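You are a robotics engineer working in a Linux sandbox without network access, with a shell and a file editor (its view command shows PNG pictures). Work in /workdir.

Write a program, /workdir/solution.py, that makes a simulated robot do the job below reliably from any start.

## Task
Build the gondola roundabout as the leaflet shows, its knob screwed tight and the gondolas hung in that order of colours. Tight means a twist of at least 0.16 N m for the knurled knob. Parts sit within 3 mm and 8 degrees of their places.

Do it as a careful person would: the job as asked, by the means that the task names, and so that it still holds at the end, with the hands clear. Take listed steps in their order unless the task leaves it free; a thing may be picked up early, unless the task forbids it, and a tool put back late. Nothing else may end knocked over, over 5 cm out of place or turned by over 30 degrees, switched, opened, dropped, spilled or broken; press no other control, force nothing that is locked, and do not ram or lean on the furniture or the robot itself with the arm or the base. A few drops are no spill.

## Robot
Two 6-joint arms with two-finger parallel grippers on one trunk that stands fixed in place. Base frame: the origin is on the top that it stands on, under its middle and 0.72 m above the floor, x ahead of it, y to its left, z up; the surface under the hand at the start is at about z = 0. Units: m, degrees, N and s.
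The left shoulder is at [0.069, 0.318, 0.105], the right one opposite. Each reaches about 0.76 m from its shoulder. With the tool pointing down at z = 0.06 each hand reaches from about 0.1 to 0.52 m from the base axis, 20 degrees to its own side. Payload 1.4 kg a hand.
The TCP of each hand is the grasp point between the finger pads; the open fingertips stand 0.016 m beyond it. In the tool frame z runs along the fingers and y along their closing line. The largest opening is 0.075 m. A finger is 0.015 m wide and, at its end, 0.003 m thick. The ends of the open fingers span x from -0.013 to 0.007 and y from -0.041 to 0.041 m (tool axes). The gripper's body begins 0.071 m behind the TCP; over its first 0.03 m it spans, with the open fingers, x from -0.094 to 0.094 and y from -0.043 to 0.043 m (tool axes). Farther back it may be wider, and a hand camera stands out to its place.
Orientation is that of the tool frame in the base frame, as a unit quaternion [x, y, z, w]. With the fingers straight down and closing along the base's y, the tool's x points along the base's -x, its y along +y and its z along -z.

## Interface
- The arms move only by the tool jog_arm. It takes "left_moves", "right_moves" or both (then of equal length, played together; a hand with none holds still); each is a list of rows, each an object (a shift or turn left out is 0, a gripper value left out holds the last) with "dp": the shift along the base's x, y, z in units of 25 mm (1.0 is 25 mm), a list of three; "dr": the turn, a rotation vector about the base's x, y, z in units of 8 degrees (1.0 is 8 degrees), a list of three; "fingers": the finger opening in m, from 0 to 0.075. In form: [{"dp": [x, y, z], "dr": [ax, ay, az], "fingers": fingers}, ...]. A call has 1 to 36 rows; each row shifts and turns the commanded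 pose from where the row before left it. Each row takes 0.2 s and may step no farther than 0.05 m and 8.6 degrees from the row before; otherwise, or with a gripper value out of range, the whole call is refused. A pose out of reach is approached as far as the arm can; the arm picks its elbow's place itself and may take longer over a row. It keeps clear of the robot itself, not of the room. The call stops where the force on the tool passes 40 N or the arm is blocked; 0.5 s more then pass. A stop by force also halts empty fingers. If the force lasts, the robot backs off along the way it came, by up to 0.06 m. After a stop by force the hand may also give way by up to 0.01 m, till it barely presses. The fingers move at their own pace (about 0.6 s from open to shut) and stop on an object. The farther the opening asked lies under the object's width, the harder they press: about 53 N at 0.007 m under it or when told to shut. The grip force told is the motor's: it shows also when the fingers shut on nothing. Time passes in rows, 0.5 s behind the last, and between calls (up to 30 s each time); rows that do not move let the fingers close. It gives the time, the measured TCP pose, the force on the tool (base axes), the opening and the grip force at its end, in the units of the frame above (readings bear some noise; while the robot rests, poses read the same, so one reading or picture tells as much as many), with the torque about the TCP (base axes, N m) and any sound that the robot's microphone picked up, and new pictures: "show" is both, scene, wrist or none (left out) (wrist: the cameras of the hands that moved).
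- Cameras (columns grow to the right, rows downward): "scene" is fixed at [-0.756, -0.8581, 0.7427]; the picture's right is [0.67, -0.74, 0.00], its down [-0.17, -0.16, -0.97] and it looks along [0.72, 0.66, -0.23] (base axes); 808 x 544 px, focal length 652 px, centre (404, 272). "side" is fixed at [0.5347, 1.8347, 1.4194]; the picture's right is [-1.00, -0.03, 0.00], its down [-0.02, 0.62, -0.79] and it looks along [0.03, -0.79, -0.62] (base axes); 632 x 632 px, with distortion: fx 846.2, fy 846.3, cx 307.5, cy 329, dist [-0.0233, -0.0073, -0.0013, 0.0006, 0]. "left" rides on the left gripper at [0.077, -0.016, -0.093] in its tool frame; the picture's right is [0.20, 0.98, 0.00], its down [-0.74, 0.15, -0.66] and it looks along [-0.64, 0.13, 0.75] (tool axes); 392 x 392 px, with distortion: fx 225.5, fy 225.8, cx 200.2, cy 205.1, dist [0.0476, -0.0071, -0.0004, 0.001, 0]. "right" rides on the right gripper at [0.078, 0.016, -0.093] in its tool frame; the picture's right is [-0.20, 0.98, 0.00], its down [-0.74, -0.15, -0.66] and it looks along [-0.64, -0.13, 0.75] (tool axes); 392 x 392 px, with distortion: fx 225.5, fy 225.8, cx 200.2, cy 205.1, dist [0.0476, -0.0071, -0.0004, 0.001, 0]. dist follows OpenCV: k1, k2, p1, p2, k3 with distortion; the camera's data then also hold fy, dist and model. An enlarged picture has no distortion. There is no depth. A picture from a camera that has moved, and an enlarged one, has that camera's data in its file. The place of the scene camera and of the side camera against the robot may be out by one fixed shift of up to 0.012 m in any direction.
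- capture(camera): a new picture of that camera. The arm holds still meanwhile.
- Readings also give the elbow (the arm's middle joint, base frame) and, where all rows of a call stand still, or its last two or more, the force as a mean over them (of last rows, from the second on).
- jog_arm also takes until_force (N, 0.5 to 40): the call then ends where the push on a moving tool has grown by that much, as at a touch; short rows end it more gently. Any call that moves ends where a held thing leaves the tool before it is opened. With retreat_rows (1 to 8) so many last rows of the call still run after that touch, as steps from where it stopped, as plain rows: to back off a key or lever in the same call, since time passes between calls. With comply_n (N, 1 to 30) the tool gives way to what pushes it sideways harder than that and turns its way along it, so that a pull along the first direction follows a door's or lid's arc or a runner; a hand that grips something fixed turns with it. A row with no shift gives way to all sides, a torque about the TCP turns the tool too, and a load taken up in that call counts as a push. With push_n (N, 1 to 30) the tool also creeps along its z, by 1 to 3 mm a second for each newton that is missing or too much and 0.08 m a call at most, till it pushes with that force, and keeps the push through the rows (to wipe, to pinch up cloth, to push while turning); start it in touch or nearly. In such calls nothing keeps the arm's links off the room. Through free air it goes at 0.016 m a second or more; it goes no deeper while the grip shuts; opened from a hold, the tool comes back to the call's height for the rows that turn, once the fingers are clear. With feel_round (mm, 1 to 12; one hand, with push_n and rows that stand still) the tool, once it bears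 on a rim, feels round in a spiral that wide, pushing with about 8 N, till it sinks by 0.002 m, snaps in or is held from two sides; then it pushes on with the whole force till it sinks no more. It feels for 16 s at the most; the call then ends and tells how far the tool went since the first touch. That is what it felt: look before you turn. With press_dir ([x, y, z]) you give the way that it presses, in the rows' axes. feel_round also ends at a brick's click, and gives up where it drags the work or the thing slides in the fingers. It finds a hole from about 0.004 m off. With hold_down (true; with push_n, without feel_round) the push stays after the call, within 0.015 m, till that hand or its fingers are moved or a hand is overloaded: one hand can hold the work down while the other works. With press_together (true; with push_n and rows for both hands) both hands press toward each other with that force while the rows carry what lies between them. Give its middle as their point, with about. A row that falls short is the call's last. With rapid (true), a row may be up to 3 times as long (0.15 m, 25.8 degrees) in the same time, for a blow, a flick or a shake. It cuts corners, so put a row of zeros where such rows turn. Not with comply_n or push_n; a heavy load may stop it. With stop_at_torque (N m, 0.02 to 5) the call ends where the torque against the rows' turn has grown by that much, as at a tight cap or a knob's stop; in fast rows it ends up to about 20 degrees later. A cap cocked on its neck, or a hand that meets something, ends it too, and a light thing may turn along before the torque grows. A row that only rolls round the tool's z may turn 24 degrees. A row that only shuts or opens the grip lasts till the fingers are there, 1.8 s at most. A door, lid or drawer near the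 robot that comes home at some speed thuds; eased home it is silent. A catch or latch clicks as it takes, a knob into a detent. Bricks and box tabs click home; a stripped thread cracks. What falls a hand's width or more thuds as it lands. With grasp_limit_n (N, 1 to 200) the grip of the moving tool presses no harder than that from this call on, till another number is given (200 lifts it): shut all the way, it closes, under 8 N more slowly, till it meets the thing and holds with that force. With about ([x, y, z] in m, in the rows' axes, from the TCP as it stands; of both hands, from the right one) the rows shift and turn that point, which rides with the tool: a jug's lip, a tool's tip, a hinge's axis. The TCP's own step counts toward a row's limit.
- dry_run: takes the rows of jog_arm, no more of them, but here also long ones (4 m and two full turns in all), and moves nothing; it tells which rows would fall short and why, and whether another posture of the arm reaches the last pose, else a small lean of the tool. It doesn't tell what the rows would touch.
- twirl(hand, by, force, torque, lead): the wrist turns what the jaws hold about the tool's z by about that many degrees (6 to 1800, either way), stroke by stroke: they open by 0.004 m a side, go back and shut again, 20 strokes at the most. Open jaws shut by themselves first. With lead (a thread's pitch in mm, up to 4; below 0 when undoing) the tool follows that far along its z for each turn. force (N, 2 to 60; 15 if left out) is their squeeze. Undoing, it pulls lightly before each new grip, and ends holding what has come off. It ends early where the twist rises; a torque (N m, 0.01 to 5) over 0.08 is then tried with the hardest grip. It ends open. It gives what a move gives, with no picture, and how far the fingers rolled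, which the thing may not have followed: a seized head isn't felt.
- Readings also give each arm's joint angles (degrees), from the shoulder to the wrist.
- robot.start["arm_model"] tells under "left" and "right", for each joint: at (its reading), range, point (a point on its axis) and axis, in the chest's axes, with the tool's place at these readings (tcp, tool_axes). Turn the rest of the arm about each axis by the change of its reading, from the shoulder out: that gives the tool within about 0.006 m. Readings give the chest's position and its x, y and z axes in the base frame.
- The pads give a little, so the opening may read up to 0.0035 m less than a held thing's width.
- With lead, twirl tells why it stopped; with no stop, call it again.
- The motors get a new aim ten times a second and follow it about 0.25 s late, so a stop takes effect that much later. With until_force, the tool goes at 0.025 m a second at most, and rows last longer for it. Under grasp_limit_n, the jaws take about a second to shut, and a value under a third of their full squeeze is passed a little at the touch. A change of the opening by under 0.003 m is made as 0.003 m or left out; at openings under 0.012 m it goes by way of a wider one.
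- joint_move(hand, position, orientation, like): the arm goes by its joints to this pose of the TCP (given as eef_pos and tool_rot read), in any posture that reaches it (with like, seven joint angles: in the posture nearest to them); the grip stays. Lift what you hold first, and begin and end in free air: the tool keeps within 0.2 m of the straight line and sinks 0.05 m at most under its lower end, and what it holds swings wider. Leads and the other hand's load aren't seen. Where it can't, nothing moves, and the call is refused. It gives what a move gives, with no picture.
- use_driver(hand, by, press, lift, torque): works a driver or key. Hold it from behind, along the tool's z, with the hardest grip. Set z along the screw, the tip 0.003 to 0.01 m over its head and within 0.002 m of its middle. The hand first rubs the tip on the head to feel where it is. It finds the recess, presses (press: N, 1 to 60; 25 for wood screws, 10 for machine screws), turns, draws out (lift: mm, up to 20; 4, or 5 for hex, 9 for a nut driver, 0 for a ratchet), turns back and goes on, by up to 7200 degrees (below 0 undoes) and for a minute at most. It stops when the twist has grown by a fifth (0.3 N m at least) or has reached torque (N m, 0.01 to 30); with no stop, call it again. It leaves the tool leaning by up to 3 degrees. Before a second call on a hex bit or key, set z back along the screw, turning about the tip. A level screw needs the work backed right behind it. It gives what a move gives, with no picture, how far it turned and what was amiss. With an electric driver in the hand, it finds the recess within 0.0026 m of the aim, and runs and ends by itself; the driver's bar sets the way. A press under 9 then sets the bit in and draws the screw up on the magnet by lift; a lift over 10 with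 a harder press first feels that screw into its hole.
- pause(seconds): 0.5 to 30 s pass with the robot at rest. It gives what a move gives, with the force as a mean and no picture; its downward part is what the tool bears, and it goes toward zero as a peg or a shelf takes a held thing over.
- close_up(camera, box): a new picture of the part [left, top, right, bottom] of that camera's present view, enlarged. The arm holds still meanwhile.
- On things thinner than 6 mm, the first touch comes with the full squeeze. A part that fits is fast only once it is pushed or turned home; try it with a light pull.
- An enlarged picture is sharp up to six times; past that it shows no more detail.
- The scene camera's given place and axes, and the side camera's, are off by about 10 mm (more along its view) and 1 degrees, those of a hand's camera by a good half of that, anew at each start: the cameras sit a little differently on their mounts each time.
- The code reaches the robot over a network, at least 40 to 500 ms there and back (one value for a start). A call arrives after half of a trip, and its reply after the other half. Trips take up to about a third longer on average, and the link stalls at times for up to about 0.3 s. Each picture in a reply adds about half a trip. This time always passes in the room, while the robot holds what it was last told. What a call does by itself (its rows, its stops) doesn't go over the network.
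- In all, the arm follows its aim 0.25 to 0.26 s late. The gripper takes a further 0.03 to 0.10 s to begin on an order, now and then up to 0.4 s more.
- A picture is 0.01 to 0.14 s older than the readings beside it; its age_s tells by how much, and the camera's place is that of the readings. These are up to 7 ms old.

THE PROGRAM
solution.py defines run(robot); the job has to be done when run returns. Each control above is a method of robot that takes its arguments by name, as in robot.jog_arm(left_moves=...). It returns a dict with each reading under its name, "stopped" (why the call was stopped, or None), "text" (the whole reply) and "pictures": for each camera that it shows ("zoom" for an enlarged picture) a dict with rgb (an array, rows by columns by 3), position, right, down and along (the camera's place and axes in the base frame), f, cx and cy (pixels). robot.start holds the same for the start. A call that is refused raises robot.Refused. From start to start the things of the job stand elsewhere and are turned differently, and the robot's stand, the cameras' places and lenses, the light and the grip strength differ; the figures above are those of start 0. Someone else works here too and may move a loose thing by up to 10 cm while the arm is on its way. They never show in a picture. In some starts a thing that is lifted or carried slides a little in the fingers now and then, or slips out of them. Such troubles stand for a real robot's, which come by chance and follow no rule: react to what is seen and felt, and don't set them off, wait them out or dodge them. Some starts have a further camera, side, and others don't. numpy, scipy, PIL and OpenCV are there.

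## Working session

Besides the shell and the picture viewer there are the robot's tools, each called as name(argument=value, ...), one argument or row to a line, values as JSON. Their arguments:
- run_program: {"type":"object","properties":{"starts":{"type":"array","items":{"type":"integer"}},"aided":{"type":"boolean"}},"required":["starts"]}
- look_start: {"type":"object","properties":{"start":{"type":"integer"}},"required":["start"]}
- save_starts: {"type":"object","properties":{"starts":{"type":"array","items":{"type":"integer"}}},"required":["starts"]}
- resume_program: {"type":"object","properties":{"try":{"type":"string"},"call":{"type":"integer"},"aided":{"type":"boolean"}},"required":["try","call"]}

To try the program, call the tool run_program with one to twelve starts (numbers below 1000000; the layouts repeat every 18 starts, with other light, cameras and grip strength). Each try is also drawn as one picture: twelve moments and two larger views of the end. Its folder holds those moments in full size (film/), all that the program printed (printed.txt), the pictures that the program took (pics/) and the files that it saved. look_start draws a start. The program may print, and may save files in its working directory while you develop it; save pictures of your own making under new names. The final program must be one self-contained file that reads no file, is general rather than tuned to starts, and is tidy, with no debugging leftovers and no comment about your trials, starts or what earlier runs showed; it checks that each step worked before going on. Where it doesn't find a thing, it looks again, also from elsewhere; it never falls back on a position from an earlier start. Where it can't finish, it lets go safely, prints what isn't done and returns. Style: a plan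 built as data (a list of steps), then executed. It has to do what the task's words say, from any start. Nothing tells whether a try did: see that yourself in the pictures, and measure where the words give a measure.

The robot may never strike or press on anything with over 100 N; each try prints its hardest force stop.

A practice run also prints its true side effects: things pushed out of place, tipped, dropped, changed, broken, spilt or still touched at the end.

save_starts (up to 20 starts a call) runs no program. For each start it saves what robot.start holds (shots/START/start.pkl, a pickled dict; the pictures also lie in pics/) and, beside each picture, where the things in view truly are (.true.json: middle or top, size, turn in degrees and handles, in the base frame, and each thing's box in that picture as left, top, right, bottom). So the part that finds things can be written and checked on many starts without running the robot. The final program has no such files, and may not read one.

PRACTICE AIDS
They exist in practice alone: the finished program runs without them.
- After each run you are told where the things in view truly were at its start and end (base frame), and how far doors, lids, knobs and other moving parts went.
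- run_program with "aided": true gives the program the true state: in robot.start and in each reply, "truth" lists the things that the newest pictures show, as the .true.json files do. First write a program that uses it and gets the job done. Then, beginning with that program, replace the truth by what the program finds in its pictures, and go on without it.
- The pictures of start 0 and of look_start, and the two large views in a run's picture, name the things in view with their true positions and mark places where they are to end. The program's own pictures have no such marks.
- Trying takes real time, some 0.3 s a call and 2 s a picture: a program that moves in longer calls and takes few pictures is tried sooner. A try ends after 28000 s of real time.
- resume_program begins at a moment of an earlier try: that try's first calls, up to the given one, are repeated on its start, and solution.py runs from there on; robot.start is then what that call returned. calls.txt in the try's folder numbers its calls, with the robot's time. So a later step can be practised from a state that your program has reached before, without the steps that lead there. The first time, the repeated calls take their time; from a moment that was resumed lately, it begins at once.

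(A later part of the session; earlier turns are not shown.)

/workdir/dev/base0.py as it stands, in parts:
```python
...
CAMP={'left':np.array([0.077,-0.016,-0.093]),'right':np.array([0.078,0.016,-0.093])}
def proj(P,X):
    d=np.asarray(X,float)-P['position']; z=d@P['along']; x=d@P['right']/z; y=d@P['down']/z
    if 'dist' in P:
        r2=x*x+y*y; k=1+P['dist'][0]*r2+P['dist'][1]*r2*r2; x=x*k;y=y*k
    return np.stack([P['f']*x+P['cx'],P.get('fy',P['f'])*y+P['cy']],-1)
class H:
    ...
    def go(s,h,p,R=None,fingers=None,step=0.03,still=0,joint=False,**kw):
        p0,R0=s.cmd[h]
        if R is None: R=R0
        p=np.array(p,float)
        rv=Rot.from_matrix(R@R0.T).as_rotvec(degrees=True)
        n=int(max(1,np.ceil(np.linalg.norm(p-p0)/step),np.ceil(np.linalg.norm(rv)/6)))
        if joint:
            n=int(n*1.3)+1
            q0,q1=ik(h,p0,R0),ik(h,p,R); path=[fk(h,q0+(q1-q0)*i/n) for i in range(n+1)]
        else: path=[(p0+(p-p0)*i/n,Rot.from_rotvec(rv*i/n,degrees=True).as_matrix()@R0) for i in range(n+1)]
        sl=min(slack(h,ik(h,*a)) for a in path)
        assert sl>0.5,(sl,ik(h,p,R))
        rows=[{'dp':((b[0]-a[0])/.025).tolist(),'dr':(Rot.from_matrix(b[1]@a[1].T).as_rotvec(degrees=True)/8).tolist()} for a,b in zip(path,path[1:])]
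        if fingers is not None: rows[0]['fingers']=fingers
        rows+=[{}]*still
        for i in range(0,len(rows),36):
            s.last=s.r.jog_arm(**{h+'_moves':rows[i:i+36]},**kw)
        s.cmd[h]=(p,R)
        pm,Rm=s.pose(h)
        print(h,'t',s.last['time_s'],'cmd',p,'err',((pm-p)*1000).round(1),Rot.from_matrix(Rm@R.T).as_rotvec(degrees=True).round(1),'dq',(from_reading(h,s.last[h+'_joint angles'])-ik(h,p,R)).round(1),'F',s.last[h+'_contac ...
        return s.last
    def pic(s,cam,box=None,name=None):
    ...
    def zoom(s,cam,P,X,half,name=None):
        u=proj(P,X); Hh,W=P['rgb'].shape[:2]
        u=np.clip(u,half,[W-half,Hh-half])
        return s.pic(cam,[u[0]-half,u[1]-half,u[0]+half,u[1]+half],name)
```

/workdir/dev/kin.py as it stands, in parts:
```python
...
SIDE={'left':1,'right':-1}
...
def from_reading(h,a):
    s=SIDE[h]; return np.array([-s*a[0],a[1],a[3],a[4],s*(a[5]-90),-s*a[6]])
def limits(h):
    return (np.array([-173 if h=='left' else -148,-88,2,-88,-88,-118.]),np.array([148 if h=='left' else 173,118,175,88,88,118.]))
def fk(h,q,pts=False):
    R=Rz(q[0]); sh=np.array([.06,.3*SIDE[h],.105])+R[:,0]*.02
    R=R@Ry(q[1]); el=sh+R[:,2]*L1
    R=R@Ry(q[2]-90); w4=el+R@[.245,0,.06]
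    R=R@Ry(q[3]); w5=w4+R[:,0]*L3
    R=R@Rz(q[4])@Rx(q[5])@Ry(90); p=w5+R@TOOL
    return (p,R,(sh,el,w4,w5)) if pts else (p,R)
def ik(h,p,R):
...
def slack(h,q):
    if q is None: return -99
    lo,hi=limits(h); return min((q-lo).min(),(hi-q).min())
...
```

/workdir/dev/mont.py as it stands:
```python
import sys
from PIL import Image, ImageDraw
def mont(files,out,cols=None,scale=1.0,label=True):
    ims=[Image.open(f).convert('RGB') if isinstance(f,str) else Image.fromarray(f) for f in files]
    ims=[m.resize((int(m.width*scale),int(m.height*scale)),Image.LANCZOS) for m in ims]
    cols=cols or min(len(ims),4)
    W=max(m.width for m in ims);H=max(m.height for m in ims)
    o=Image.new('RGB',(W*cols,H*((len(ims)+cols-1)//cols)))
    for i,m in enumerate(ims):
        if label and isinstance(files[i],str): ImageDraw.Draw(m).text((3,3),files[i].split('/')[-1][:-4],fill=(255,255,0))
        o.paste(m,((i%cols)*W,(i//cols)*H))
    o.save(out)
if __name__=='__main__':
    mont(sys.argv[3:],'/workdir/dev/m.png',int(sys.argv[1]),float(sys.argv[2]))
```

run_program(
  starts=[7,12],
  aided=true,
)

```text
start 7: the program crashed; ended at 58 s after 21 calls; force stops 0; side effects: none; picture: runs/006_start7/film.png
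truly, at the start (base frame, m): roundabout base middle [0.36, 0.145, 0.098], turned -90.0 degrees; toy fir middle [0.432, 0.479, 0.044], turned 96.0 degrees; toy fir middle [0.5, 0.427, 0.044], turned -166.0 degrees; red slalom flag middle [0.465, 0.364, 0.041], turned -90.0 degrees; blue slalom flag middle [0.465, 0.296, 0.041], turned -90.0 degrees; station house middle [0.293, 0.526, 0.024], turned -2.0 degrees; station roof middle [0.188, 0.469, 0.011], turned -112.0 degrees; long mast sleeve middle [0.312, 0.339, 0.027], turned -153.0 degrees; bearing ring middle [0.236, -0.213, 0.014], turned -114.0 degrees; lift wheel middle [0.391, -0.403, 0.021], turned -83.0 degrees; red gondola middle [0.423, 0.296, 0.046], turned 4.0 degrees; yellow gondola middle [0.332, -0.152, 0.046], turned -92.0 degrees; blue gondola middle [0.369, 0.613, 0.017], turned 4.0 degrees; green gondola middle [0.476, -0.217, 0.046], turned -113.0 degrees; orange gondola middle [0.338, 0.452, 0.046], turned -108.0 degrees; purple gondola middle [0.375, 0.295, 0.046], turned -90.0 degrees
truly, at the end (base frame, m): roundabout base middle [0.36, 0.145, 0.098], turned -90.0 degrees; toy fir middle [0.432, 0.479, 0.044], turned 96.0 degrees; toy fir middle [0.5, 0.427, 0.044], turned -166.0 degrees; red slalom flag middle [0.465, 0.364, 0.041], turned -90.0 degrees; blue slalom flag middle [0.465, 0.296, 0.041], turned -90.0 degrees; station house middle [0.293, 0.526, 0.024], turned -2.0 degrees; station roof middle [0.188, 0.469, 0.011], turned -112.0 degrees; long mast sleeve middle [0.312, 0.339, 0.027], turned -153.0 degrees; bearing ring middle [0.236, -0.213, 0.014], turned -114.0 degrees; lift wheel middle [0.391, -0.403, 0.021], turned -83.0 degrees; red gondola middle [0.423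, 0.296, 0.046], turned 4.0 degrees; yellow gondola middle [0.332, -0.152, 0.046], turned -92.0 degrees; blue gondola middle [0.369, 0.613, 0.017], turned 4.0 degrees; green gondola middle [0.476, -0.217, 0.046], turned -113.0 degrees; orange gondola middle [0.338, 0.452, 0.046], turned -108.0 degrees; purple gondola middle [0.375, 0.295, 0.046], turned -90.0 degrees
Traceback (most recent call last):
  File "solution.py", line 107, in run
    gq('right',[30,0,62,85,-40,-112]); h.pic('right',name='R2')
    ~~^^^^^^^^^^^^^^^^^^^^^^^^^^^^^^^
  File "solution.py", line 93, in gq
    def gq(a,q): h.go(a,*fk(a,np.array(q,float)),joint=True,step=0.035)
                 ~~~~^^^^^^^^^^^^^^^^^^^^^^^^^^^^^^^^^^^^^^^^^^^^^^^^^^
  File "solution.py", line 70, in go
    s.last=s.r.jog_arm(**{h+'_moves':rows[i:i+36]},**kw)
           ~~~~~~~~~~~^^^^^^^^^^^^^^^^^^^^^^^^^^^^^^^^^^
Refused: row 1 steps farther than a row can; nothing moved

start 12: the program crashed; ended at 60 s after 22 calls; force stops 0; side effects: none; picture: runs/006_start12/film.png
truly, at the start (base frame, m): roundabout base middle [0.31, 0.145, 0.098], turned -90.0 degrees; toy fir middle [0.444, 0.513, 0.044], turned -42.0 degrees; toy fir middle [0.457, 0.295, 0.044], turned 53.0 degrees; red slalom flag middle [0.415, 0.364, 0.041], turned -90.0 degrees; blue slalom flag middle [0.415, 0.296, 0.041], turned -90.0 degrees; station house middle [0.202, 0.514, 0.024], turned 62.0 degrees; station roof middle [0.23, 0.39, 0.02], turned -90.0 degrees; long mast sleeve middle [0.23, 0.305, 0.027], turned -90.0 degrees; short mast sleeve middle [0.226, -0.288, 0.021], turned 174.0 degrees; lift wheel middle [0.277, -0.434, 0.021], turned -137.0 degrees; red gondola middle [0.315, 0.313, 0.046],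 turned 24.0 degrees; yellow gondola middle [0.305, -0.18, 0.046], turned -90.0 degrees; blue gondola middle [0.338, 0.491, 0.046], turned 42.0 degrees; green gondola middle [0.282, -0.131, 0.046], turned 89.0 degrees; orange gondola middle [0.308, 0.43, 0.046], turned 111.0 degrees; purple gondola middle [0.374, 0.288, 0.046], turned -151.0 degrees
truly, at the end (base frame, m): roundabout base middle [0.31, 0.145, 0.098], turned -90.0 degrees; toy fir middle [0.444, 0.513, 0.044], turned -42.0 degrees; toy fir middle [0.457, 0.295, 0.044], turned 53.0 degrees; red slalom flag middle [0.415, 0.364, 0.041], turned -90.0 degrees; blue slalom flag middle [0.415, 0.296, 0.041], turned -90.0 degrees; station house middle [0.202, 0.514, 0.024], turned 62.0 degrees; station roof middle [0.23, 0.39, 0.02], turned -90.0 degrees; long mast sleeve middle [0.23, 0.305, 0.027], turned -90.0 degrees; short mast sleeve middle [0.226, -0.288, 0.021], turned 174.0 degrees; lift wheel middle [0.277, -0.434, 0.021], turned -137.0 degrees; red gondola middle [0.315, 0.313, 0.046], turned 24.0 degrees; yellow gondola middle [0.305, -0.18, 0.046], turned -90.0 degrees; blue gondola middle [0.338, 0.491, 0.046], turned 42.0 degrees; green gondola middle [0.282, -0.131, 0.046], turned 89.0 degrees; orange gondola middle [0.308, 0.43, 0.046], turned 111.0 degrees; purple gondola middle [0.374, 0.288, 0.046], turned -151.0 degrees
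Traceback (most recent call last):
  File "solution.py", line 107, in run
    gq('right',[30,0,62,85,-40,-112]); h.pic('right',name='R2')
    ~~^^^^^^^^^^^^^^^^^^^^^^^^^^^^^^^
  File "solution.py", line 93, in gq
    def gq(a,q): h.go(a,*fk(a,np.array(q,float)),joint=True,step=0.035)
                 ~~~~^^^^^^^^^^^^^^^^^^^^^^^^^^^^^^^^^^^^^^^^^^^^^^^^^^
  File "solution.py", line 70, in go
    s.last=s.r.jog_arm(**{h+'_moves':rows[i:i+36]},**kw)
           ~~~~~~~~~~~^^^^^^^^^^^^^^^^^^^^^^^^^^^^^^^^^^
Refused: row 1 steps farther than a row can; nothing moved
```

```bash
cd /workdir; sed -i 's/q0,q1=ik(h,p0,R0),ik(h,p,R); path=/q0,q1=ik(h,p0,R0),ik(h,p,R); n=max(n,int(np.abs(q1-q0).sum()\/8)+1); path=/' dev/base0.py solution.py; r=runs/006_start7; python3 dev/mont.py 3 1.1 $r/L?.png $r/R?.png $r/leaf*.png
```

```text
(no output)
```

View /workdir/dev/m.png

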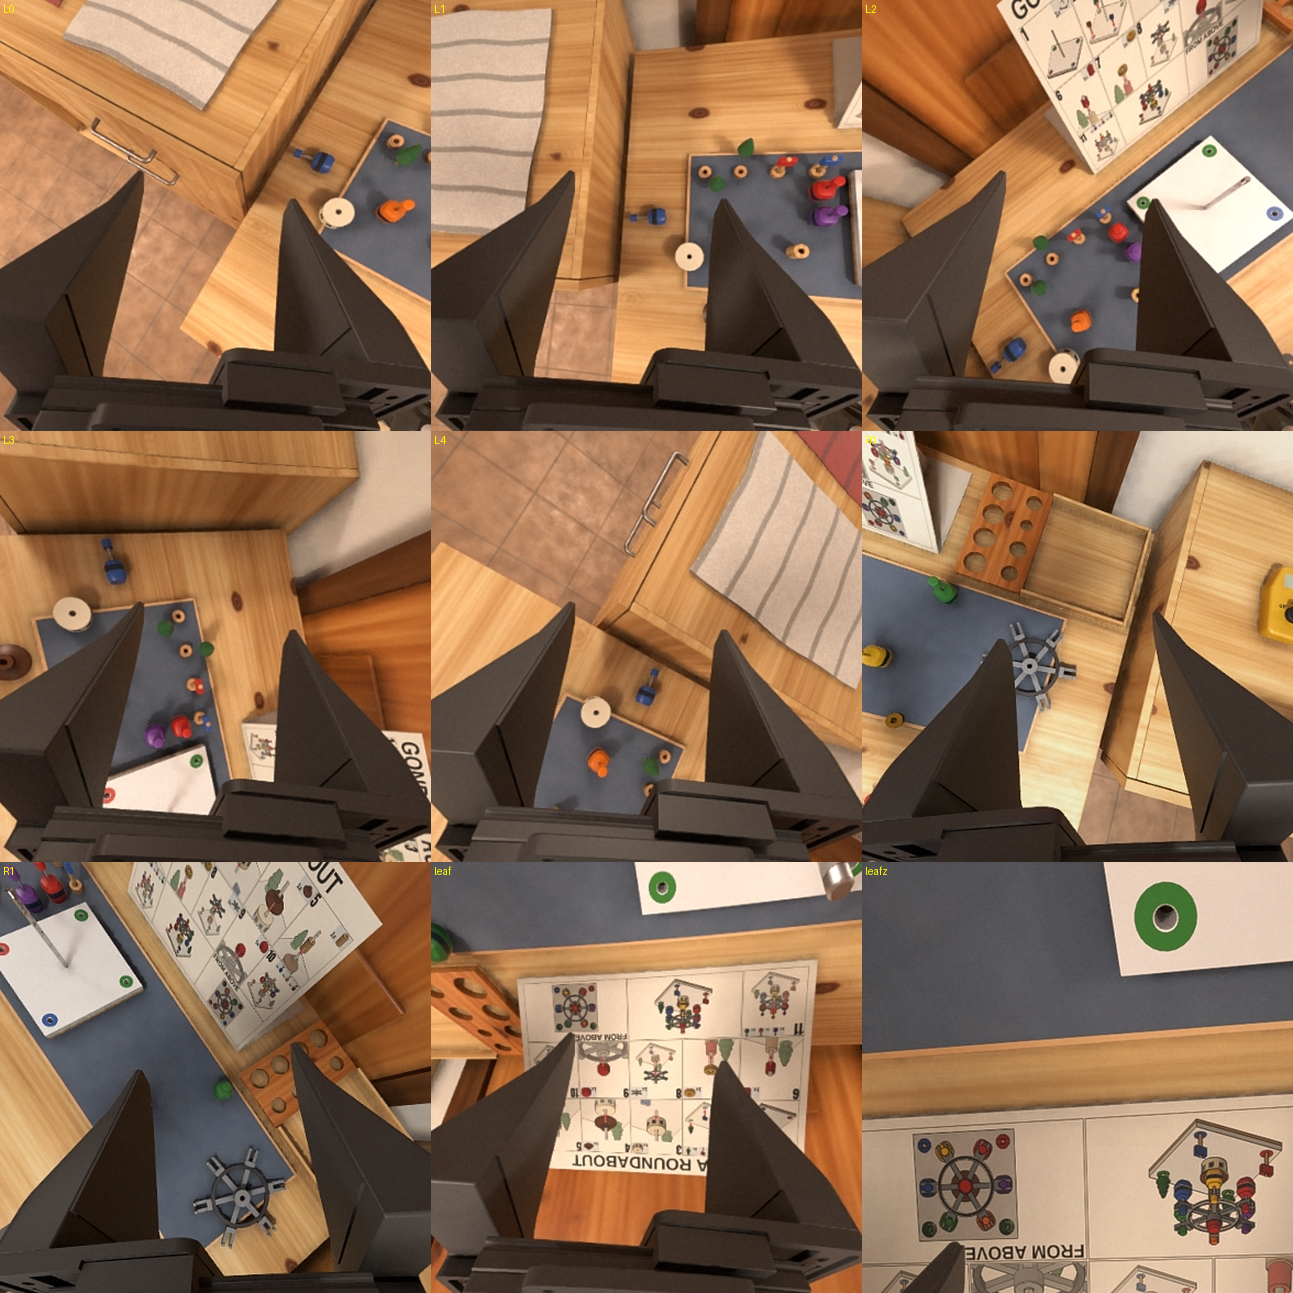

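```bash
cd /workdir; cat dev/kin.py dev/base0.py > solution.py; cat >> solution.py <<'E'
import sys,io
def run(robot):
    sys.stdout=open('log.txt','w')
    h=H(robot)
    def gq(a,q,**k): h.go(a,*fk(a,np.array(q,float)),joint=True,step=0.035,still=2,**k)
    for a in SIDE:
        q=ik(a,*h.cmd[a]); gq(a,[q[0],0,62,80,0,q[5]])
    gq('right',[-30,-20,90,80,0,0])
    def align(cam,ax):
        best=None;C=robot.start['pictures'][cam]['position']
        for p in ([.35,.2,.36],[.35,.4,.36],[.3,.3,.4],[.38,.1,.36]):
          p=np.array(p);ray=p-C;ray/=np.linalg.norm(ray)
          for sg in (1,-1):
            R0=Rot.align_vectors([ray*sg],[np.eye(3)[ax]])[0].as_matrix()
            for a in range(0,360,5):
                R=Rot.from_rotvec(ray*a,degrees=True).as_matrix()@R0
                pp=p+R@[0.03,0,0.04]
                sl=slack('left',ik('left',pp,R))
                if min(pp[2],(pp+R@CAMP['left'])[2])>0.26 and (best is None or sl>best[0]): best=(sl,pp,R)
        return best
    for cam,ax in (('scene',1),('side',0),('side',2)):
        sl,p,R=align(cam,ax); print(cam,ax,sl)
        if sl<2: continue
        for f in (0.075,0.0):
            h.go('left',p,R,joint=True,fingers=f,still=5)
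            h.zoom(cam,robot.start['pictures'][cam],p+R@[-0.02,0,-0.06],48 if cam=='scene' else 55,name=f'g{ax}_{int(f*1000)}')
    gq('left',[-10,-10,80,60,0,0])
    for f in (0,0.01,0.02,0.03,0.05,0.075):
        h.go('left',h.cmd['left'][0],fingers=f,still=5); h.pic('left',name=f'fl{int(f*1000)}')
    rng=np.random.default_rng(0)
    def ok(a,q):
        p,R,(sh,el,w4,w5)=fk(a,q,True); c=p+R@CAMP[a]
        return min(p[2],c[2],(p+R@[-.09,0,-.07])[2],w5[2]-.03,w4[2]-.03)>0.26 and max(p[0],c[0],w5[0])<0.48 and min(p[0],c[0])>0.17 and -0.42<min(p[1],c[1]) and max(p[1],c[1])<0.75 and el[2]>.27
    for a in SIDE:
        Q=[]
        while len(Q)<36:
            lo,hi=limits(a); q=rng.uniform(lo+4,hi-4); q[0]=rng.uniform(-60,60)
            if q[2]<25 or abs(q[4])>70 or not ok(a,q): continue
            p,R=fk(a,q); c=p+R@CAMP[a]; d=R@(np.array([-.64,.13*SIDE[a],.75])-0.35*np.array([-.74,.15*SIDE[a],-.66]));d/=np.linalg.norm(d)
            t=np.array([.45,.28,.03])-c
            if d@t/np.linalg.norm(t)>.96 and np.abs(ik(a,p,R)-q).max()<.1 and (a=='left' or max(p[1],c[1])<.2): Q.append(q)
        cur=ik(a,*h.cmd[a]);i=0
        while Q:
            Q.sort(key=lambda q:np.abs(q-cur).sum()); q=Q.pop(0)
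            if not all(ok(a,cur+(q-cur)*t) for t in np.linspace(0.1,1,10)) and i: continue
            gq(a,q); h.pic(a,name=f'c{a[0]}{i:02d}'); i+=1; cur=q
        gq(a,[cur[0],-10,65,60,0,0]); gq(a,[40*SIDE[a],-10,65,60,0,0])
    sys.stdout.flush()
E
```

```text
(no output)
```

run_program(
  starts=[0],
)

```text
start 0: the program ran to its end; ended at 261 s after 122 calls; force stops 0; side effects: none; picture: runs/007_start0/film.png
truly, at the start (base frame, m): roundabout base middle [0.31, 0.345, 0.098], turned -90.0 degrees; toy fir middle [0.444, 0.721, 0.044], turned 26.0 degrees; toy fir middle [0.377, 0.502, 0.044], turned -14.0 degrees; red slalom flag middle [0.415, 0.564, 0.041], turned -90.0 degrees; blue slalom flag middle [0.415, 0.496, 0.041], turned -90.0 degrees; station house middle [0.256, 0.725, 0.024], turned 24.0 degrees; station roof middle [0.23, 0.59, 0.02], turned -90.0 degrees; long mast sleeve middle [0.245, 0.532, 0.027], turned -157.0 degrees; short mast sleeve middle [0.216, -0.194, 0.021], turned 81.0 degrees; bearing ring middle [0.236, -0.018, 0.014], turned 102.0 degrees; lift wheel middle [0.353, -0.212, 0.021], turned 88.0 degrees; red gondola middle [0.454, 0.623, 0.046], turned 91.0 degrees; yellow gondola middle [0.288, 0.048, 0.046], turned -111.0 degrees; blue gondola middle [0.342, 0.653, 0.046], turned -29.0 degrees; green gondola middle [0.283, 0.206, 0.046], turned 71.0 degrees; orange gondola middle [0.311, 0.584, 0.046], turned 113.0 degrees
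truly, at the end (base frame, m): roundabout base middle [0.31, 0.345, 0.098], turned -90.0 degrees; toy fir middle [0.444, 0.721, 0.044], turned 26.0 degrees; toy fir middle [0.377, 0.502, 0.044], turned -14.0 degrees; red slalom flag middle [0.415, 0.564, 0.041], turned -90.0 degrees; blue slalom flag middle [0.415, 0.496, 0.041], turned -90.0 degrees; station house middle [0.256, 0.725, 0.024], turned 24.0 degrees; station roof middle [0.23, 0.59, 0.02], turned -90.0 degrees; long mast sleeve middle [0.245, 0.532, 0.027], turned -157.0 degrees; short mast sleeve middle [0.216, -0.194, 0.021], turned 81.0 degrees; bearing ring middle [0.236, -0.018, 0.014], turned 102.0 degrees; lift wheel middle [0.353, -0.212, 0.021], turned 88.0 degrees; red gondola middle [0.454, 0.623, 0.046], turned 91.0 degrees; yellow gondola middle [0.288, 0.048, 0.046], turned -111.0 degrees; blue gondola middle [0.342, 0.653, 0.046], turned -29.0 degrees; green gondola middle [0.283, 0.206, 0.046], turned 71.0 degrees; orange gondola middle [0.311, 0.584, 0.046], turned 113.0 degrees
```

```bash
cd /workdir; r=runs/007_start0; ls $r/*.png | xargs -n1 basename | tr '\n' ' '; grep -E '^(scene|side)' $r/log.txt; cat > dev/t3.py <<'E'
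import sys; sys.path.insert(0,'/workdir/dev')
from kin import *
exec(open('/workdir/dev/base0.py').read())
from mont import mont
import cv2,glob
out=[]
for f in sorted(glob.glob('/workdir/runs/007_start0/g*.pkl')):
    d=pickle.load(open(f,'rb'));P=d['pic'];ax=int(f.split('/')[-1][1])
    p=np.array(d['left_eef_pos']);R=Rot.from_quat(d['left_tool_rot']).as_matrix()
    a,b={1:(0,2),0:(1,2),2:(0,1)}[ax]
    S=2.4;U,V=np.meshgrid(np.arange(-120,120,1/S),np.arange(-150,40,1/S) if b==2 else np.arange(-95,95,1/S))
    X=p+U[...,None]/1000*R[:,a]+V[...,None]/1000*R[:,b]
    m=proj(P,X).astype(np.float32)
    im=cv2.remap((255*(P['rgb']/255.)**.55).astype(np.uint8),m[...,0],m[...,1],cv2.INTER_LINEAR)
    for u in range(-120,121,20):
        for v in range(-140,100,20):
            cv2.circle(im,(int((u+120)*S),int((v-V[0,0])*S)),3 if u==v==0 else 1,(0,255,0),-1)
    out.append(im)
mont(out,'/workdir/dev/m.png',2)
E
python3 dev/t3.py
```

```text
cl00.png cl01.png cl02.png cl03.png cl04.png cl05.png cl06.png cl07.png cl08.png cl09.png cl10.png cl11.png cr00.png cr01.png cr02.png cr03.png cr04.png cr05.png cr06.png cr07.png cr08.png cr09.png cr10.png cr11.png cr12.png cr13.png cr14.png cr15.png cr16.png cr17.png cr18.png cr19.png cr20.png cr21.png cr22.png cr23.png cr24.png cr25.png cr26.png cr27.png cr28.png cr29.png cr30.png cr31.png cr32.png cr33.png film.png fl0.png fl10.png fl20.png fl30.png fl50.png fl75.png g0_0.png g0_75.png g1_0.png g1_75.png scene 1 59.89451875572766
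side 0 59.193017258740326
side 2 -3.9912199493430762
```

View /workdir/dev/m.png

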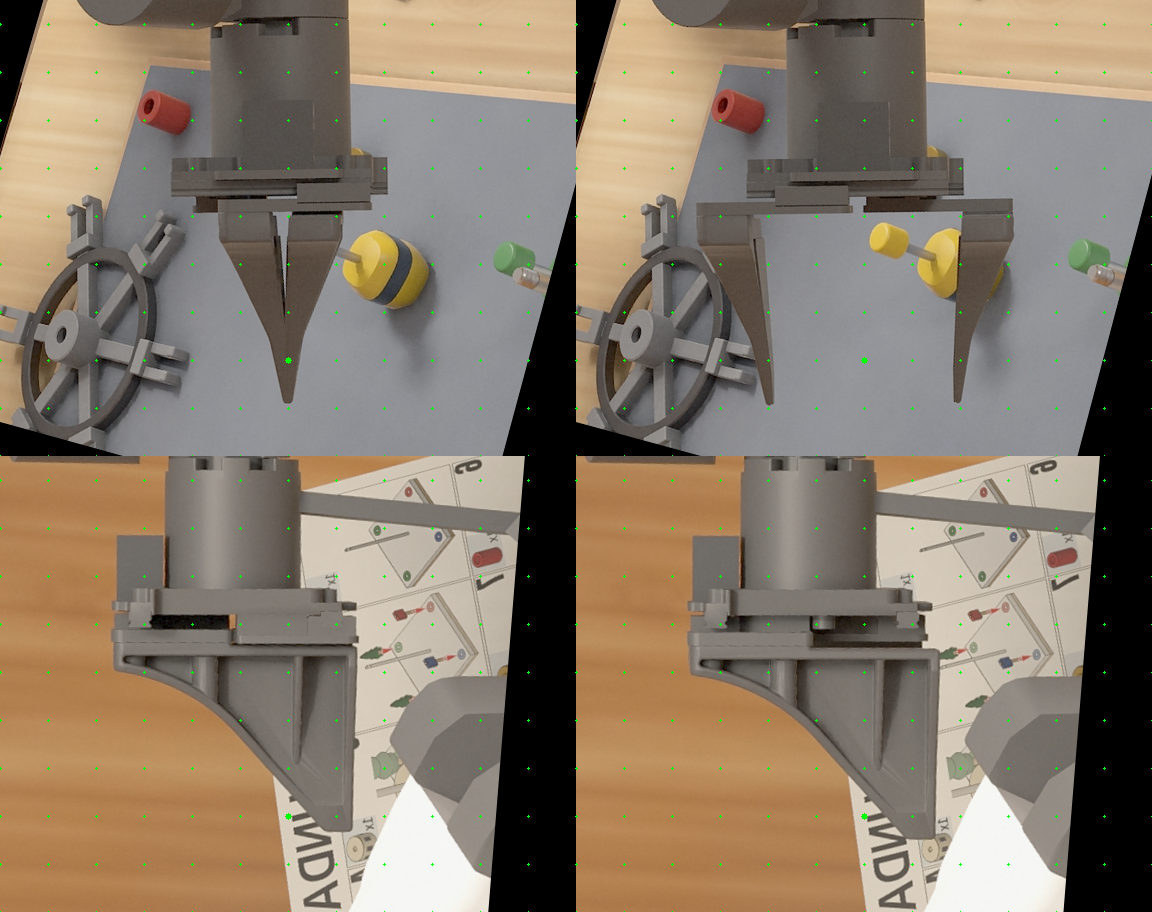

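```bash
cd /workdir
cat > dev/ba0.py <<'E'
import sys; sys.path.insert(0,'/workdir/dev')
from kin import *
import cv2,glob,pickle,itertools
from scipy.optimize import least_squares
from scipy.sparse import lil_matrix
np.set_printoptions(precision=3,suppress=True,linewidth=200)
run=sys.argv[1]
V=[pickle.load(open(f,'rb')) for f in sorted(glob.glob(run+'/c[lr]*.pkl'))]
sift=cv2.SIFT_create(contrastThreshold=0.02)
mask={}
for h in SIDE:
    st=np.array([v['pic']['rgb'].mean(2) for v in V if v['cam']==h]); mask[h]=cv2.erode((np.percentile(st,80,0)>100).astype(np.uint8),np.ones((9,9)))
for v in V:
    P=v['pic'];h=v['cam'];g=cv2.cvtColor(P['rgb'],cv2.COLOR_RGB2GRAY)
    k,d=sift.detectAndCompute(g,mask[h]);K=np.array([[P['f'],0,P['cx']],[0,P['fy'],P['cy']],[0,0,1]])
    v['x']=cv2.undistortPoints(np.array([a.pt for a in k])[:,None]+0.25,K,P['dist'])[:,0];v['d']=np.sqrt(d/d.sum(1,keepdims=True))
    v['R']=Rot.from_matrix(np.array([P['right'],P['down'],P['along']]).T).as_matrix();v['c']=P['position']
    v['q']=from_reading(h,v[h+'_joint angles'])
print([len(v['x']) for v in V])
M=[];bf=cv2.BFMatcher()
for i,j in itertools.combinations(range(len(V)),2):
    m=np.array([(a.queryIdx,a.trainIdx) for a,b in bf.knnMatch(V[i]['d'],V[j]['d'],2) if a.distance<.75*b.distance])
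    if len(m)<15: continue
    E,inl=cv2.findEssentialMat(V[i]['x'][m[:,0]],V[j]['x'][m[:,1]],np.eye(3),cv2.RANSAC,.999,1/225)
    m=m[inl[:,0]>0]
    if len(m)>=15: M.append((i,j,m))
print(len(M),sum(len(m[2]) for m in M))
for v in V: v.pop('d')
pickle.dump((V,M),open('/workdir/dev/ba.pkl','wb'))
for v in V[::6]:
    h=v['cam'];p,R=fk(h,v['q']);print(h,R.T@(v['c']-p)*1000,Rot.from_matrix(R.T@v['R']).as_rotvec(degrees=True),(p-v[h+'_eef_pos'])*1000)
E
time python3 dev/ba0.py runs/007_start0; python3 dev/mont.py 3 1 runs/007_start0/fl{0,20,75}.png runs/007_start0/c{l03,r05,r20}.png
```

```text
[968, 1066, 1000, 963, 926, 922, 1191, 1050, 1071, 920, 1162, 822, 908, 770, 883, 703, 796, 601, 876, 735, 703, 831, 685, 762, 735, 751, 783, 777, 806, 766, 1018, 925, 986, 782, 920, 829, 938, 915, 756, 995, 999, 954, 1092, 1053, 810, 987]
1021 85672
left [ 77.739 -14.718 -93.797] [-34.302 -28.026  74.839] [ 0.188  0.131 -0.208]
left [ 77.484 -14.298 -93.362] [-34.294 -27.992  74.79 ] [-0.224  0.253 -0.023]
right [ 77.541  16.363 -93.173] [-29.542 -36.129  96.843] [-0.014 -0.23   0.02 ]
right [ 77.735  16.564 -93.289] [-29.52  -36.172  96.879] [ 0.004  0.248 -0.055]
right [ 77.503  16.472 -92.965] [-29.535 -36.178  96.812] [-0.185 -0.24   0.075]
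right [ 77.474  16.035 -92.987] [-29.554 -36.238  96.835] [ 0.117 -0.072 -0.085]
right [ 77.182  15.77  -93.089] [-29.48  -36.373  96.796] [ 0.097 -0.621 -0.337]
right [ 77.46   16.394 -93.057] [-29.496 -36.232  96.939] [ 0.037 -0.31   0.219]
real	0m25.136s
user	0m36.908s
sys	0m0.704s
```

View /workdir/dev/m.png

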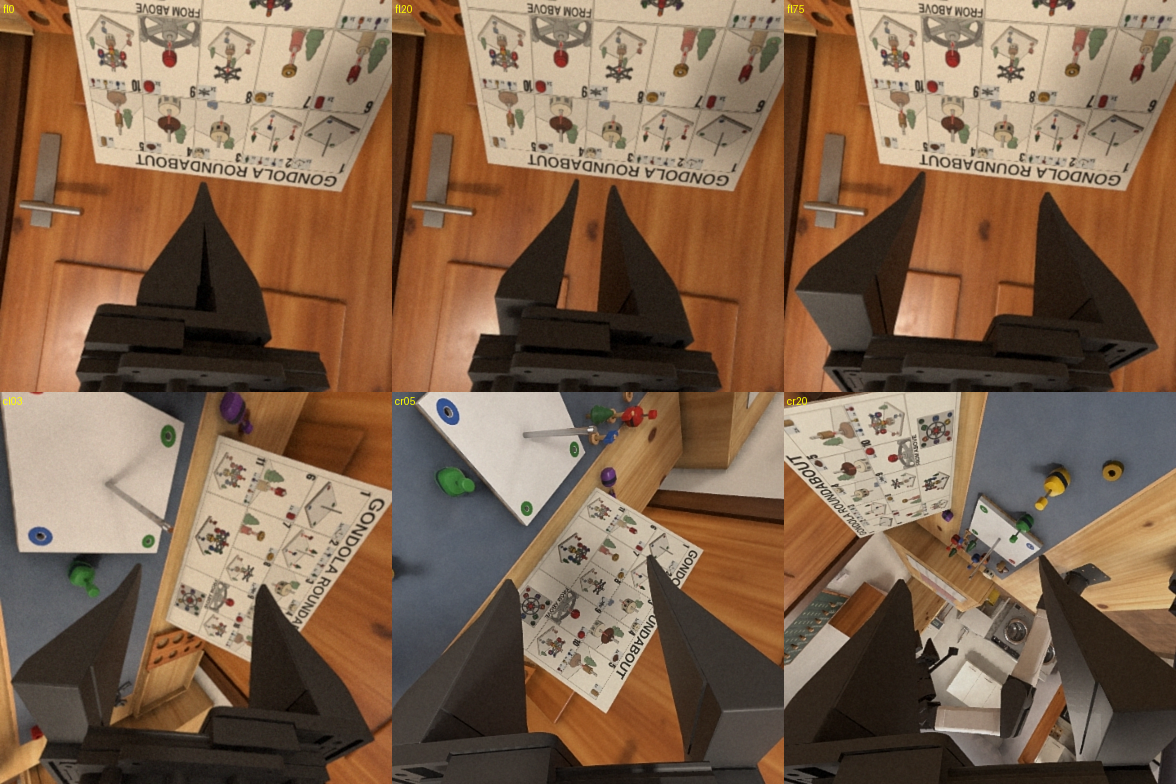

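```bash
cd /workdir; cat > dev/ba1.py <<'E'
import sys; sys.path.insert(0,'/workdir/dev')
from kin import *
import pickle
from scipy.optimize import least_squares
np.set_printoptions(precision=2,suppress=True,linewidth=200)
V,M=pickle.load(open('/workdir/dev/ba.pkl','rb'))
n=len(V)
I=np.concatenate([[i]*len(m) for i,j,m in M]);J=np.concatenate([[j]*len(m) for i,j,m in M])
def ray(x): r=np.c_[x,np.ones(len(x))]; return r/np.linalg.norm(r,axis=1,keepdims=True)
for off in (0,-0.25,-.5,.25):
  A=np.concatenate([ray(V[i]['x'][m[:,0]]+off/225) for i,j,m in M]);B=np.concatenate([ray(V[j]['x'][m[:,1]]+off/225) for i,j,m in M])
  R=np.array([v['R'] for v in V]);C=np.array([v['c'] for v in V])
  import scipy.sparse as sp
  for it in range(25):
    a=np.einsum('nij,nj->ni',R[I],A);b=np.einsum('nij,nj->ni',R[J],B);t=C[J]-C[I]
    ab=np.cross(a,b);bt=np.cross(b,t);ta=np.cross(t,a);N=np.sqrt((bt**2).sum(1)+(ta**2).sum(1))[:,None]
    e=(t*ab).sum(1)/N[:,0]
    dt=ab/N-e[:,None]*(np.cross(bt,b)+np.cross(a,ta))/N**2
    Jv=np.c_[np.cross(a,bt)/N,-dt,np.cross(b,ta)/N,dt]
    s=max(.0012,.05*.6**it);w=1/np.sqrt(1+(e/s)**2)
    Js=sp.csr_matrix(((Jv*w[:,None]).ravel(),(np.repeat(np.arange(len(e)),12),np.c_[I[:,None]*6+np.arange(6),J[:,None]*6+np.arange(6)].ravel())),shape=(len(e),6*n))
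    Hs=(Js.T@Js).toarray();d=-np.linalg.solve(Hs+np.diag(np.tile([1,1,1,20,20,20],n))*max(1e-2,100*.5**it),Js.T@(e*w)).reshape(n,6)
    R=Rot.from_rotvec(d[:,:3]).as_matrix()@R;C=C+d[:,3:]
  print(off,'med px',np.median(np.abs(e))*225)
  if off==0: pickle.dump([(v['cam'],v['q'],v['R'],v['c'],r,c) for v,r,c in zip(V,R,C)],open('/workdir/dev/ba2.pkl','wb'))
E
python3 dev/ba1.py; cat > dev/ba2.py <<'E'
import sys; sys.path.insert(0,'/workdir/dev')
from kin import *
import pickle
from scipy.optimize import least_squares
np.set_printoptions(precision=2,suppress=True,linewidth=200)
D=pickle.load(open('/workdir/dev/ba2.pkl','rb'))
d=pickle.load(open('/workdir/shots/0/start.pkl','rb'));MO={}
for h in SIDE:
    p,R=fk(h,from_reading(h,d['arm_model'][h]['at']));P=d['pictures'][h]
    MO[h]=(R.T@(P['position']-p),R.T@Rot.from_matrix(np.array([P['right'],P['down'],P['along']]).T).as_matrix());print(MO[h][0]*1000,Rot.from_matrix(MO[h][1]).as_rotvec(degrees=True))
E=[]
for h,q,R0,c0,R,c in D:
    Rt=R0@MO[h][1].T;q2=ik(h,c0-Rt@MO[h][0],Rt);E.append((h,q2,R,c))
def grav(h,q):
    def U(q):
        p,R,(sh,el,w4,w5)=fk(h,q,True);return 9.81*(1.47*(sh[2]+el[2])/2+.98*(el[2]+w4[2])/2+.47*(w4[2]+w5[2])/2+.4*w5[2]+.7*(p+R@[-.044,0,-.09])[2])
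    return np.array([(U(q+e*.01)-U(q))/np.radians(.01) for e in np.eye(6)])
G=[grav(h,q) for h,q,_,_ in E]
def res(x,use,raw=False):
    out=[]
    Rs=Rot.from_rotvec(x[:3],degrees=True).as_matrix()
    for k,(h,q,R,c) in enumerate(E):
        y=x[7:].reshape(2,-1)[int(h=='right')].reshape(-1,6)*np.array(use)[:,None]
        dq=q-E[k-1][1]
        p,Rt=fk(h,q+y[0]+y[2]*G[k]+y[3]*np.tanh(G[k]/.05)+y[4]*np.tanh(dq/2)+y[5]*q/100)
        cm=p+Rt@(MO[h][0]+y[1,:3]/1000);Rm=Rt@Rot.from_rotvec(y[1,3:],degrees=True).as_matrix()@MO[h][1]
        out.append(np.r_[(Rs@(c-[.3,0,.3])*(1+x[6]/100)+[.3,0,.3]-cm)*1000+x[3:6],Rot.from_matrix(Rs@R@Rm.T).as_rotvec(degrees=True)*5])
    return np.array(out) if raw else np.r_[np.ravel(out),x[7:]*.3]
for use in ([0,0,0,0,0,0],[1,1,0,0,0,0],[1,1,1,0,0,0],[1,1,1,1,0,0],[1,1,1,1,1,0],[1,1,1,1,1,1]):
    s=least_squares(res,np.zeros(79),args=(use,),max_nfev=8);r=res(s.x,use,True)
    print(use,'rms mm',np.sqrt((r[:,:3]**2).mean(0)),'deg',np.sqrt((r[:,3:]**2).mean(0))/5,'sim',s.x[:7])
    if sum(use) in (2,3,6): print(np.hstack(s.x[7:].reshape(2,6,6))[:sum(use)])
E
python3 dev/ba2.py
```

```text
0 med px 0.11311755862353547
-0.25 med px 0.1129303029102878
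-0.5 med px 0.11317352819616218
0.25 med px 0.1135618929176688
[ 77.69 -14.75 -93.48] [-34.39 -27.91  74.71]
[ 77.58  16.41 -92.89] [-29.51 -36.19  96.86]
[0, 0, 0, 0, 0, 0] rms mm [4.06 2.41 6.05] deg [1.98 1.5  1.75] sim [-0.81  1.7  -0.73 -2.1  -1.52 -1.19 -0.05]
[1, 1, 0, 0, 0, 0] rms mm [0.96 0.73 0.68] deg [0.11 0.17 0.15] sim [-0.36  0.7   0.3   2.26  6.7  -3.   -1.17]
[[-0.48  0.65 -0.2   0.37  1.27  0.94  0.26  0.84 -0.2  -0.18  0.01 -0.43]
 [ 4.64 -0.77 -5.82  0.28  0.27  1.39 -4.77  0.57  7.49  0.14 -0.79 -3.  ]]
[1, 1, 1, 0, 0, 0] rms mm [0.9  0.57 0.6 ] deg [0.08 0.14 0.14] sim [-0.51  0.88  0.14  2.4   6.31 -5.85 -0.82]
[[-0.54  0.38  0.15 -0.49  1.15  1.01  0.19  0.43  0.15 -0.75 -0.02 -0.4 ]
 [ 6.16 -0.88 -5.03  0.32  0.24  1.29 -4.3   0.63  7.18  0.07 -0.78 -2.97]
 [ 0.   -0.07 -0.08 -0.44 -0.35 -0.01  0.   -0.06 -0.05 -0.35 -0.36 -0.16]]
[1, 1, 1, 1, 0, 0] rms mm [0.86 0.57 0.59] deg [0.06 0.12 0.14] sim [-0.51  0.91  0.13  2.27  6.28 -6.07 -0.82]
[1, 1, 1, 1, 1, 0] rms mm [0.73 0.37 0.57] deg [0.06 0.1  0.08] sim [-0.52  1.08  0.16  2.7   6.37 -6.75 -0.93]
[1, 1, 1, 1, 1, 1] rms mm [0.69 0.36 0.55] deg [0.06 0.09 0.08] sim [-0.52  1.04  0.19  2.84  6.67 -7.09 -0.78]
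[[-0.59 -0.22  0.05 -0.64  1.08  0.93  0.14  0.3   0.09 -0.54  0.18 -0.41]
 [ 6.88 -1.03 -4.34  0.47  0.41  1.36 -4.05  0.66  6.91  0.06 -0.75 -2.96]
 [-0.   -0.24  0.13 -0.5  -1.08 -0.02  0.   -0.06 -0.01 -0.37 -0.59 -0.02]
 [ 0.   -0.   -0.05  0.64 -0.13 -0.36 -0.   -0.32 -0.09  0.53 -0.05 -0.37]
 [-0.2  -0.05 -0.08 -0.12 -0.05  0.09 -0.16 -0.05 -0.02 -0.03 -0.04 -0.07]
 [ 0.6  -1.48  1.16  1.08  0.94 -0.11  0.01  0.17  0.36  0.28 -0.09 -0.03]]
```

```bash
cd /workdir
cat > dev/sv.py <<'E'
import sys; sys.path.insert(0,'/workdir/dev')
from kin import *
import cv2,itertools
from PIL import Image
np.set_printoptions(precision=2,suppress=True,linewidth=200)
MO={'left':(np.array([77.69,-14.75,-93.48])/1e3,Rot.from_rotvec([-34.39,-27.91,74.71],degrees=True).as_matrix()),'right':(np.array([77.58,16.41,-92.89])/1e3,Rot.from_rotvec([-29.51,-36.19,96.86],degrees=True).as_matrix())}
mask=np.ones((392,392),np.uint8);cv2.fillPoly(mask,[np.array([[200,165],[285,270],[290,300],[335,300],[345,392],[60,392],[75,295],[120,295],[125,260]])],0)
rng=np.random.default_rng(1)
def segd(a,b,c,X):
    t=np.linspace(0,1,8)[:,None];S=a+(b-a)*t-c;D=X-c;L=np.linalg.norm(D,axis=1);D=D/L[:,None];u=np.clip(S@D.T,0,L);return np.sqrt(np.maximum(0,(S**2).sum(1)[:,None]-2*u*(S@D.T)+u*u)).min(0)
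def ok(a,q):
    p,R,(sh,el,w4,w5)=fk(a,q,True);P=np.array([p+R@v for v in ([0,0,.016],[.09,0,-.1],[-.094,.05,-.06],[-.094,-.05,-.06])]+[w5,w4])
    return P[:,2].min()>.27 and P[:,0].max()<.46 and (P[:,1]*SIDE[a]).min()>.06 and ((P[:,0]>.12)|(abs(P[:,1])>.17)).all() and ((abs(P[:,1]-.05)<.55)|(P[:,2]>.34)).all() and el[2]>.28 and abs(el[1])>.17
fig=[]
for h in SIDE:
    gx,gy=np.meshgrid(np.arange(-.12,.66,.025),np.arange(0.0,.85,.025) if h=='left' else np.arange(-.58,.25,.025));X=np.c_[gx.ravel(),gy.ravel(),gx.ravel()*0+.02]
    W=np.where((X[:,0]>.05)&(X[:,0]<.6),1,.45)*(np.hypot(X[:,0]-.06,abs(X[:,1])-.3)>.07)
    Q=[];Cv=[]
    while len(Q)<3000:
        lo,hi=limits(h);q=(rng.uniform(lo+6,hi-6)/5).round()*5
        if q[2]<30 or abs(q[4])>65 or abs(q[0])>125 or not ok(h,q): continue
        p,R,(sh,el,w4,w5)=fk(h,q,True);c=p+R@MO[h][0];Rc=R@MO[h][1]
        if Rc[2,2]>-.35 or np.abs(ik(h,p,R)-q).max()>.1 or np.hypot(w5[0]-.06,abs(w5[1])-.3)<.13: continue
        Y=(X-c)@Rc;z=np.maximum(Y[:,2],1e-3);u=225*Y[:,0]/z+200;v=225*Y[:,1]/z+205
        vis=(u>18)&(u<374)&(v>18)&(v<374);vis&=mask[np.clip(v,0,391).astype(int),np.clip(u,0,391).astype(int)]>0
        for a,b in ((sh*[1,1,0],sh),(sh,el),(el,w4),(np.zeros(3),np.array([-.2,0,.7]))): vis&=segd(a,b,c,X)>.055
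        d=np.linalg.norm(X-c,axis=1);e=(c[2]-.02)/d
        Q.append(q);Cv.append(vis*np.clip((e-.5)/.3,0,1)*np.minimum(1,.42/d)**2)
    Q=np.array(Q);Cv=np.array(Cv);sel=[]
    f=lambda c:((1-np.exp(-c/1.2))*W).sum(-1)
    for it in range(40):
        if len(sel)==10: sel.pop(0)
        g=f(Cv[sel].sum(0)+Cv);g[sel]=0;sel.append(int(g.argmax()))
    S=Q[sel];wt=np.array([1.2,1,1,1,1,.6]);home=np.array([20*SIDE[h],-10,75,70,0,0])
    D=lambda a,b:np.linalg.norm((a-b)*wt)
    o=list(range(10));L=lambda o:sum(D(a,b) for a,b in zip([home]+list(S[o]),list(S[o])+[home]))
    for it in range(4000):
        i,j=sorted(rng.integers(0,11,2));o2=o[:i]+o[i:j][::-1]+o[j:] if it%2 else o[:i]+o[i+1:j]+o[i:min(i+1,j)]+o[j:]
        if L(o2)<L(o)+rng.random()*30*(1-it/3000): o=o2
    print(h,S[o].astype(int).tolist(),L(o),[all(ok(h,a+(b-a)*t) for t in np.linspace(0,1,12)) for a,b in zip([home]+list(S[o]),list(S[o])+[home])])
    print([(fk(h,q)[0]+fk(h,q)[1]@MO[h][0]).round(2).tolist() for q in S[o]])
    c=Cv[sel].sum(0).reshape(gx.shape).T[::-2,::-1]
    for r in c: print(''.join(str(min(9,int(v*2))) for v in r))
E
time python3 dev/sv.py
```

```text
left [[55, 0, 70, 80, -25, -100], [55, -15, 85, 80, -25, -110], [75, -25, 85, 80, 5, -105], [115, -25, 100, 70, -15, -95], [80, -30, 105, 65, -20, -100], [45, -30, 100, 80, -45, -95], [10, 0, 85, 75, -50, -110], [-30, -15, 80, 80, 5, 110], [-15, -25, 95, 80, 15, 105], [20, 5, 75, 80, 50, 110]] 675.321763683326 [True, True, True, True, True, True, True, False, True, True, True]
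[[0.35, 0.47, 0.45], [0.31, 0.44, 0.45], [0.22, 0.49, 0.43], [0.09, 0.55, 0.39], [0.23, 0.48, 0.4], [0.26, 0.3, 0.45], [0.4, 0.23, 0.43], [0.34, 0.28, 0.42], [0.28, 0.38, 0.4], [0.31, 0.53, 0.45]]
1112222332221000011133322222333221
1222333344443333333333333334443332
2223334444333345577775554555544433
2333444453444566886886666666555433
3334445334444444666665565533344443
4455665566666533555577775533334444
4455564443555555555537775553354433
4454445555333357555535575555554332
3455666755555557555535555555633322
4455665555555755755555553576444222
3445455577755575554133533344442222
3467445555577733332000011112433221
4454444453333355741000001111231111
3334333333333333445100000000000000
2221122233333333333311000000000000
1111111000000011132110100000000000
right [[-20, -30, 100, 70, -15, 110], [-10, -25, 85, 80, -10, 100], [5, -20, 95, 80, 45, 110], [25, -30, 105, 75, 50, 105], [20, -20, 95, 75, 35, 105], [15, -10, 80, 80, 35, 95], [5, 5, 70, 80, 40, 85], [-30, 0, 80, 80, 30, 95], [-45, -25, 95, 80, 35, 110], [-70, -25, 90, 80, 25, 65]] 453.61377022256397 [True, True, True, True, True, True, True, True, True, True, False]
[[0.33, -0.31, 0.38], [0.3, -0.24, 0.42], [0.27, -0.15, 0.45], [0.16, -0.11, 0.45], [0.23, -0.1, 0.44], [0.26, -0.1, 0.46], [0.34, -0.13, 0.45], [0.39, -0.33, 0.41], [0.3, -0.35, 0.45], [0.23, -0.37, 0.41]]
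1111222223333333223333333223322222
1222223333444455545433333343333322
2233344455566675766655444444443444
2334455566676666776664466665566565
2345556667788977655555755355578776
3455666777769988755335577555776665
3356667778886655555355557555557665
3456677788853355555553556855555556
3446677786777535557775577755555544
2446677666677757555665535755555544
2345555666555555555434433535555442
2344555566666555564210000343544422
1233334444444455432200000122243332
0111222200002333334221000011022221
0001111000002222222221000000001111
0000010000001110000000000000000111
real	4m19.645s
user	4m18.865s
sys	0m0.856s
```

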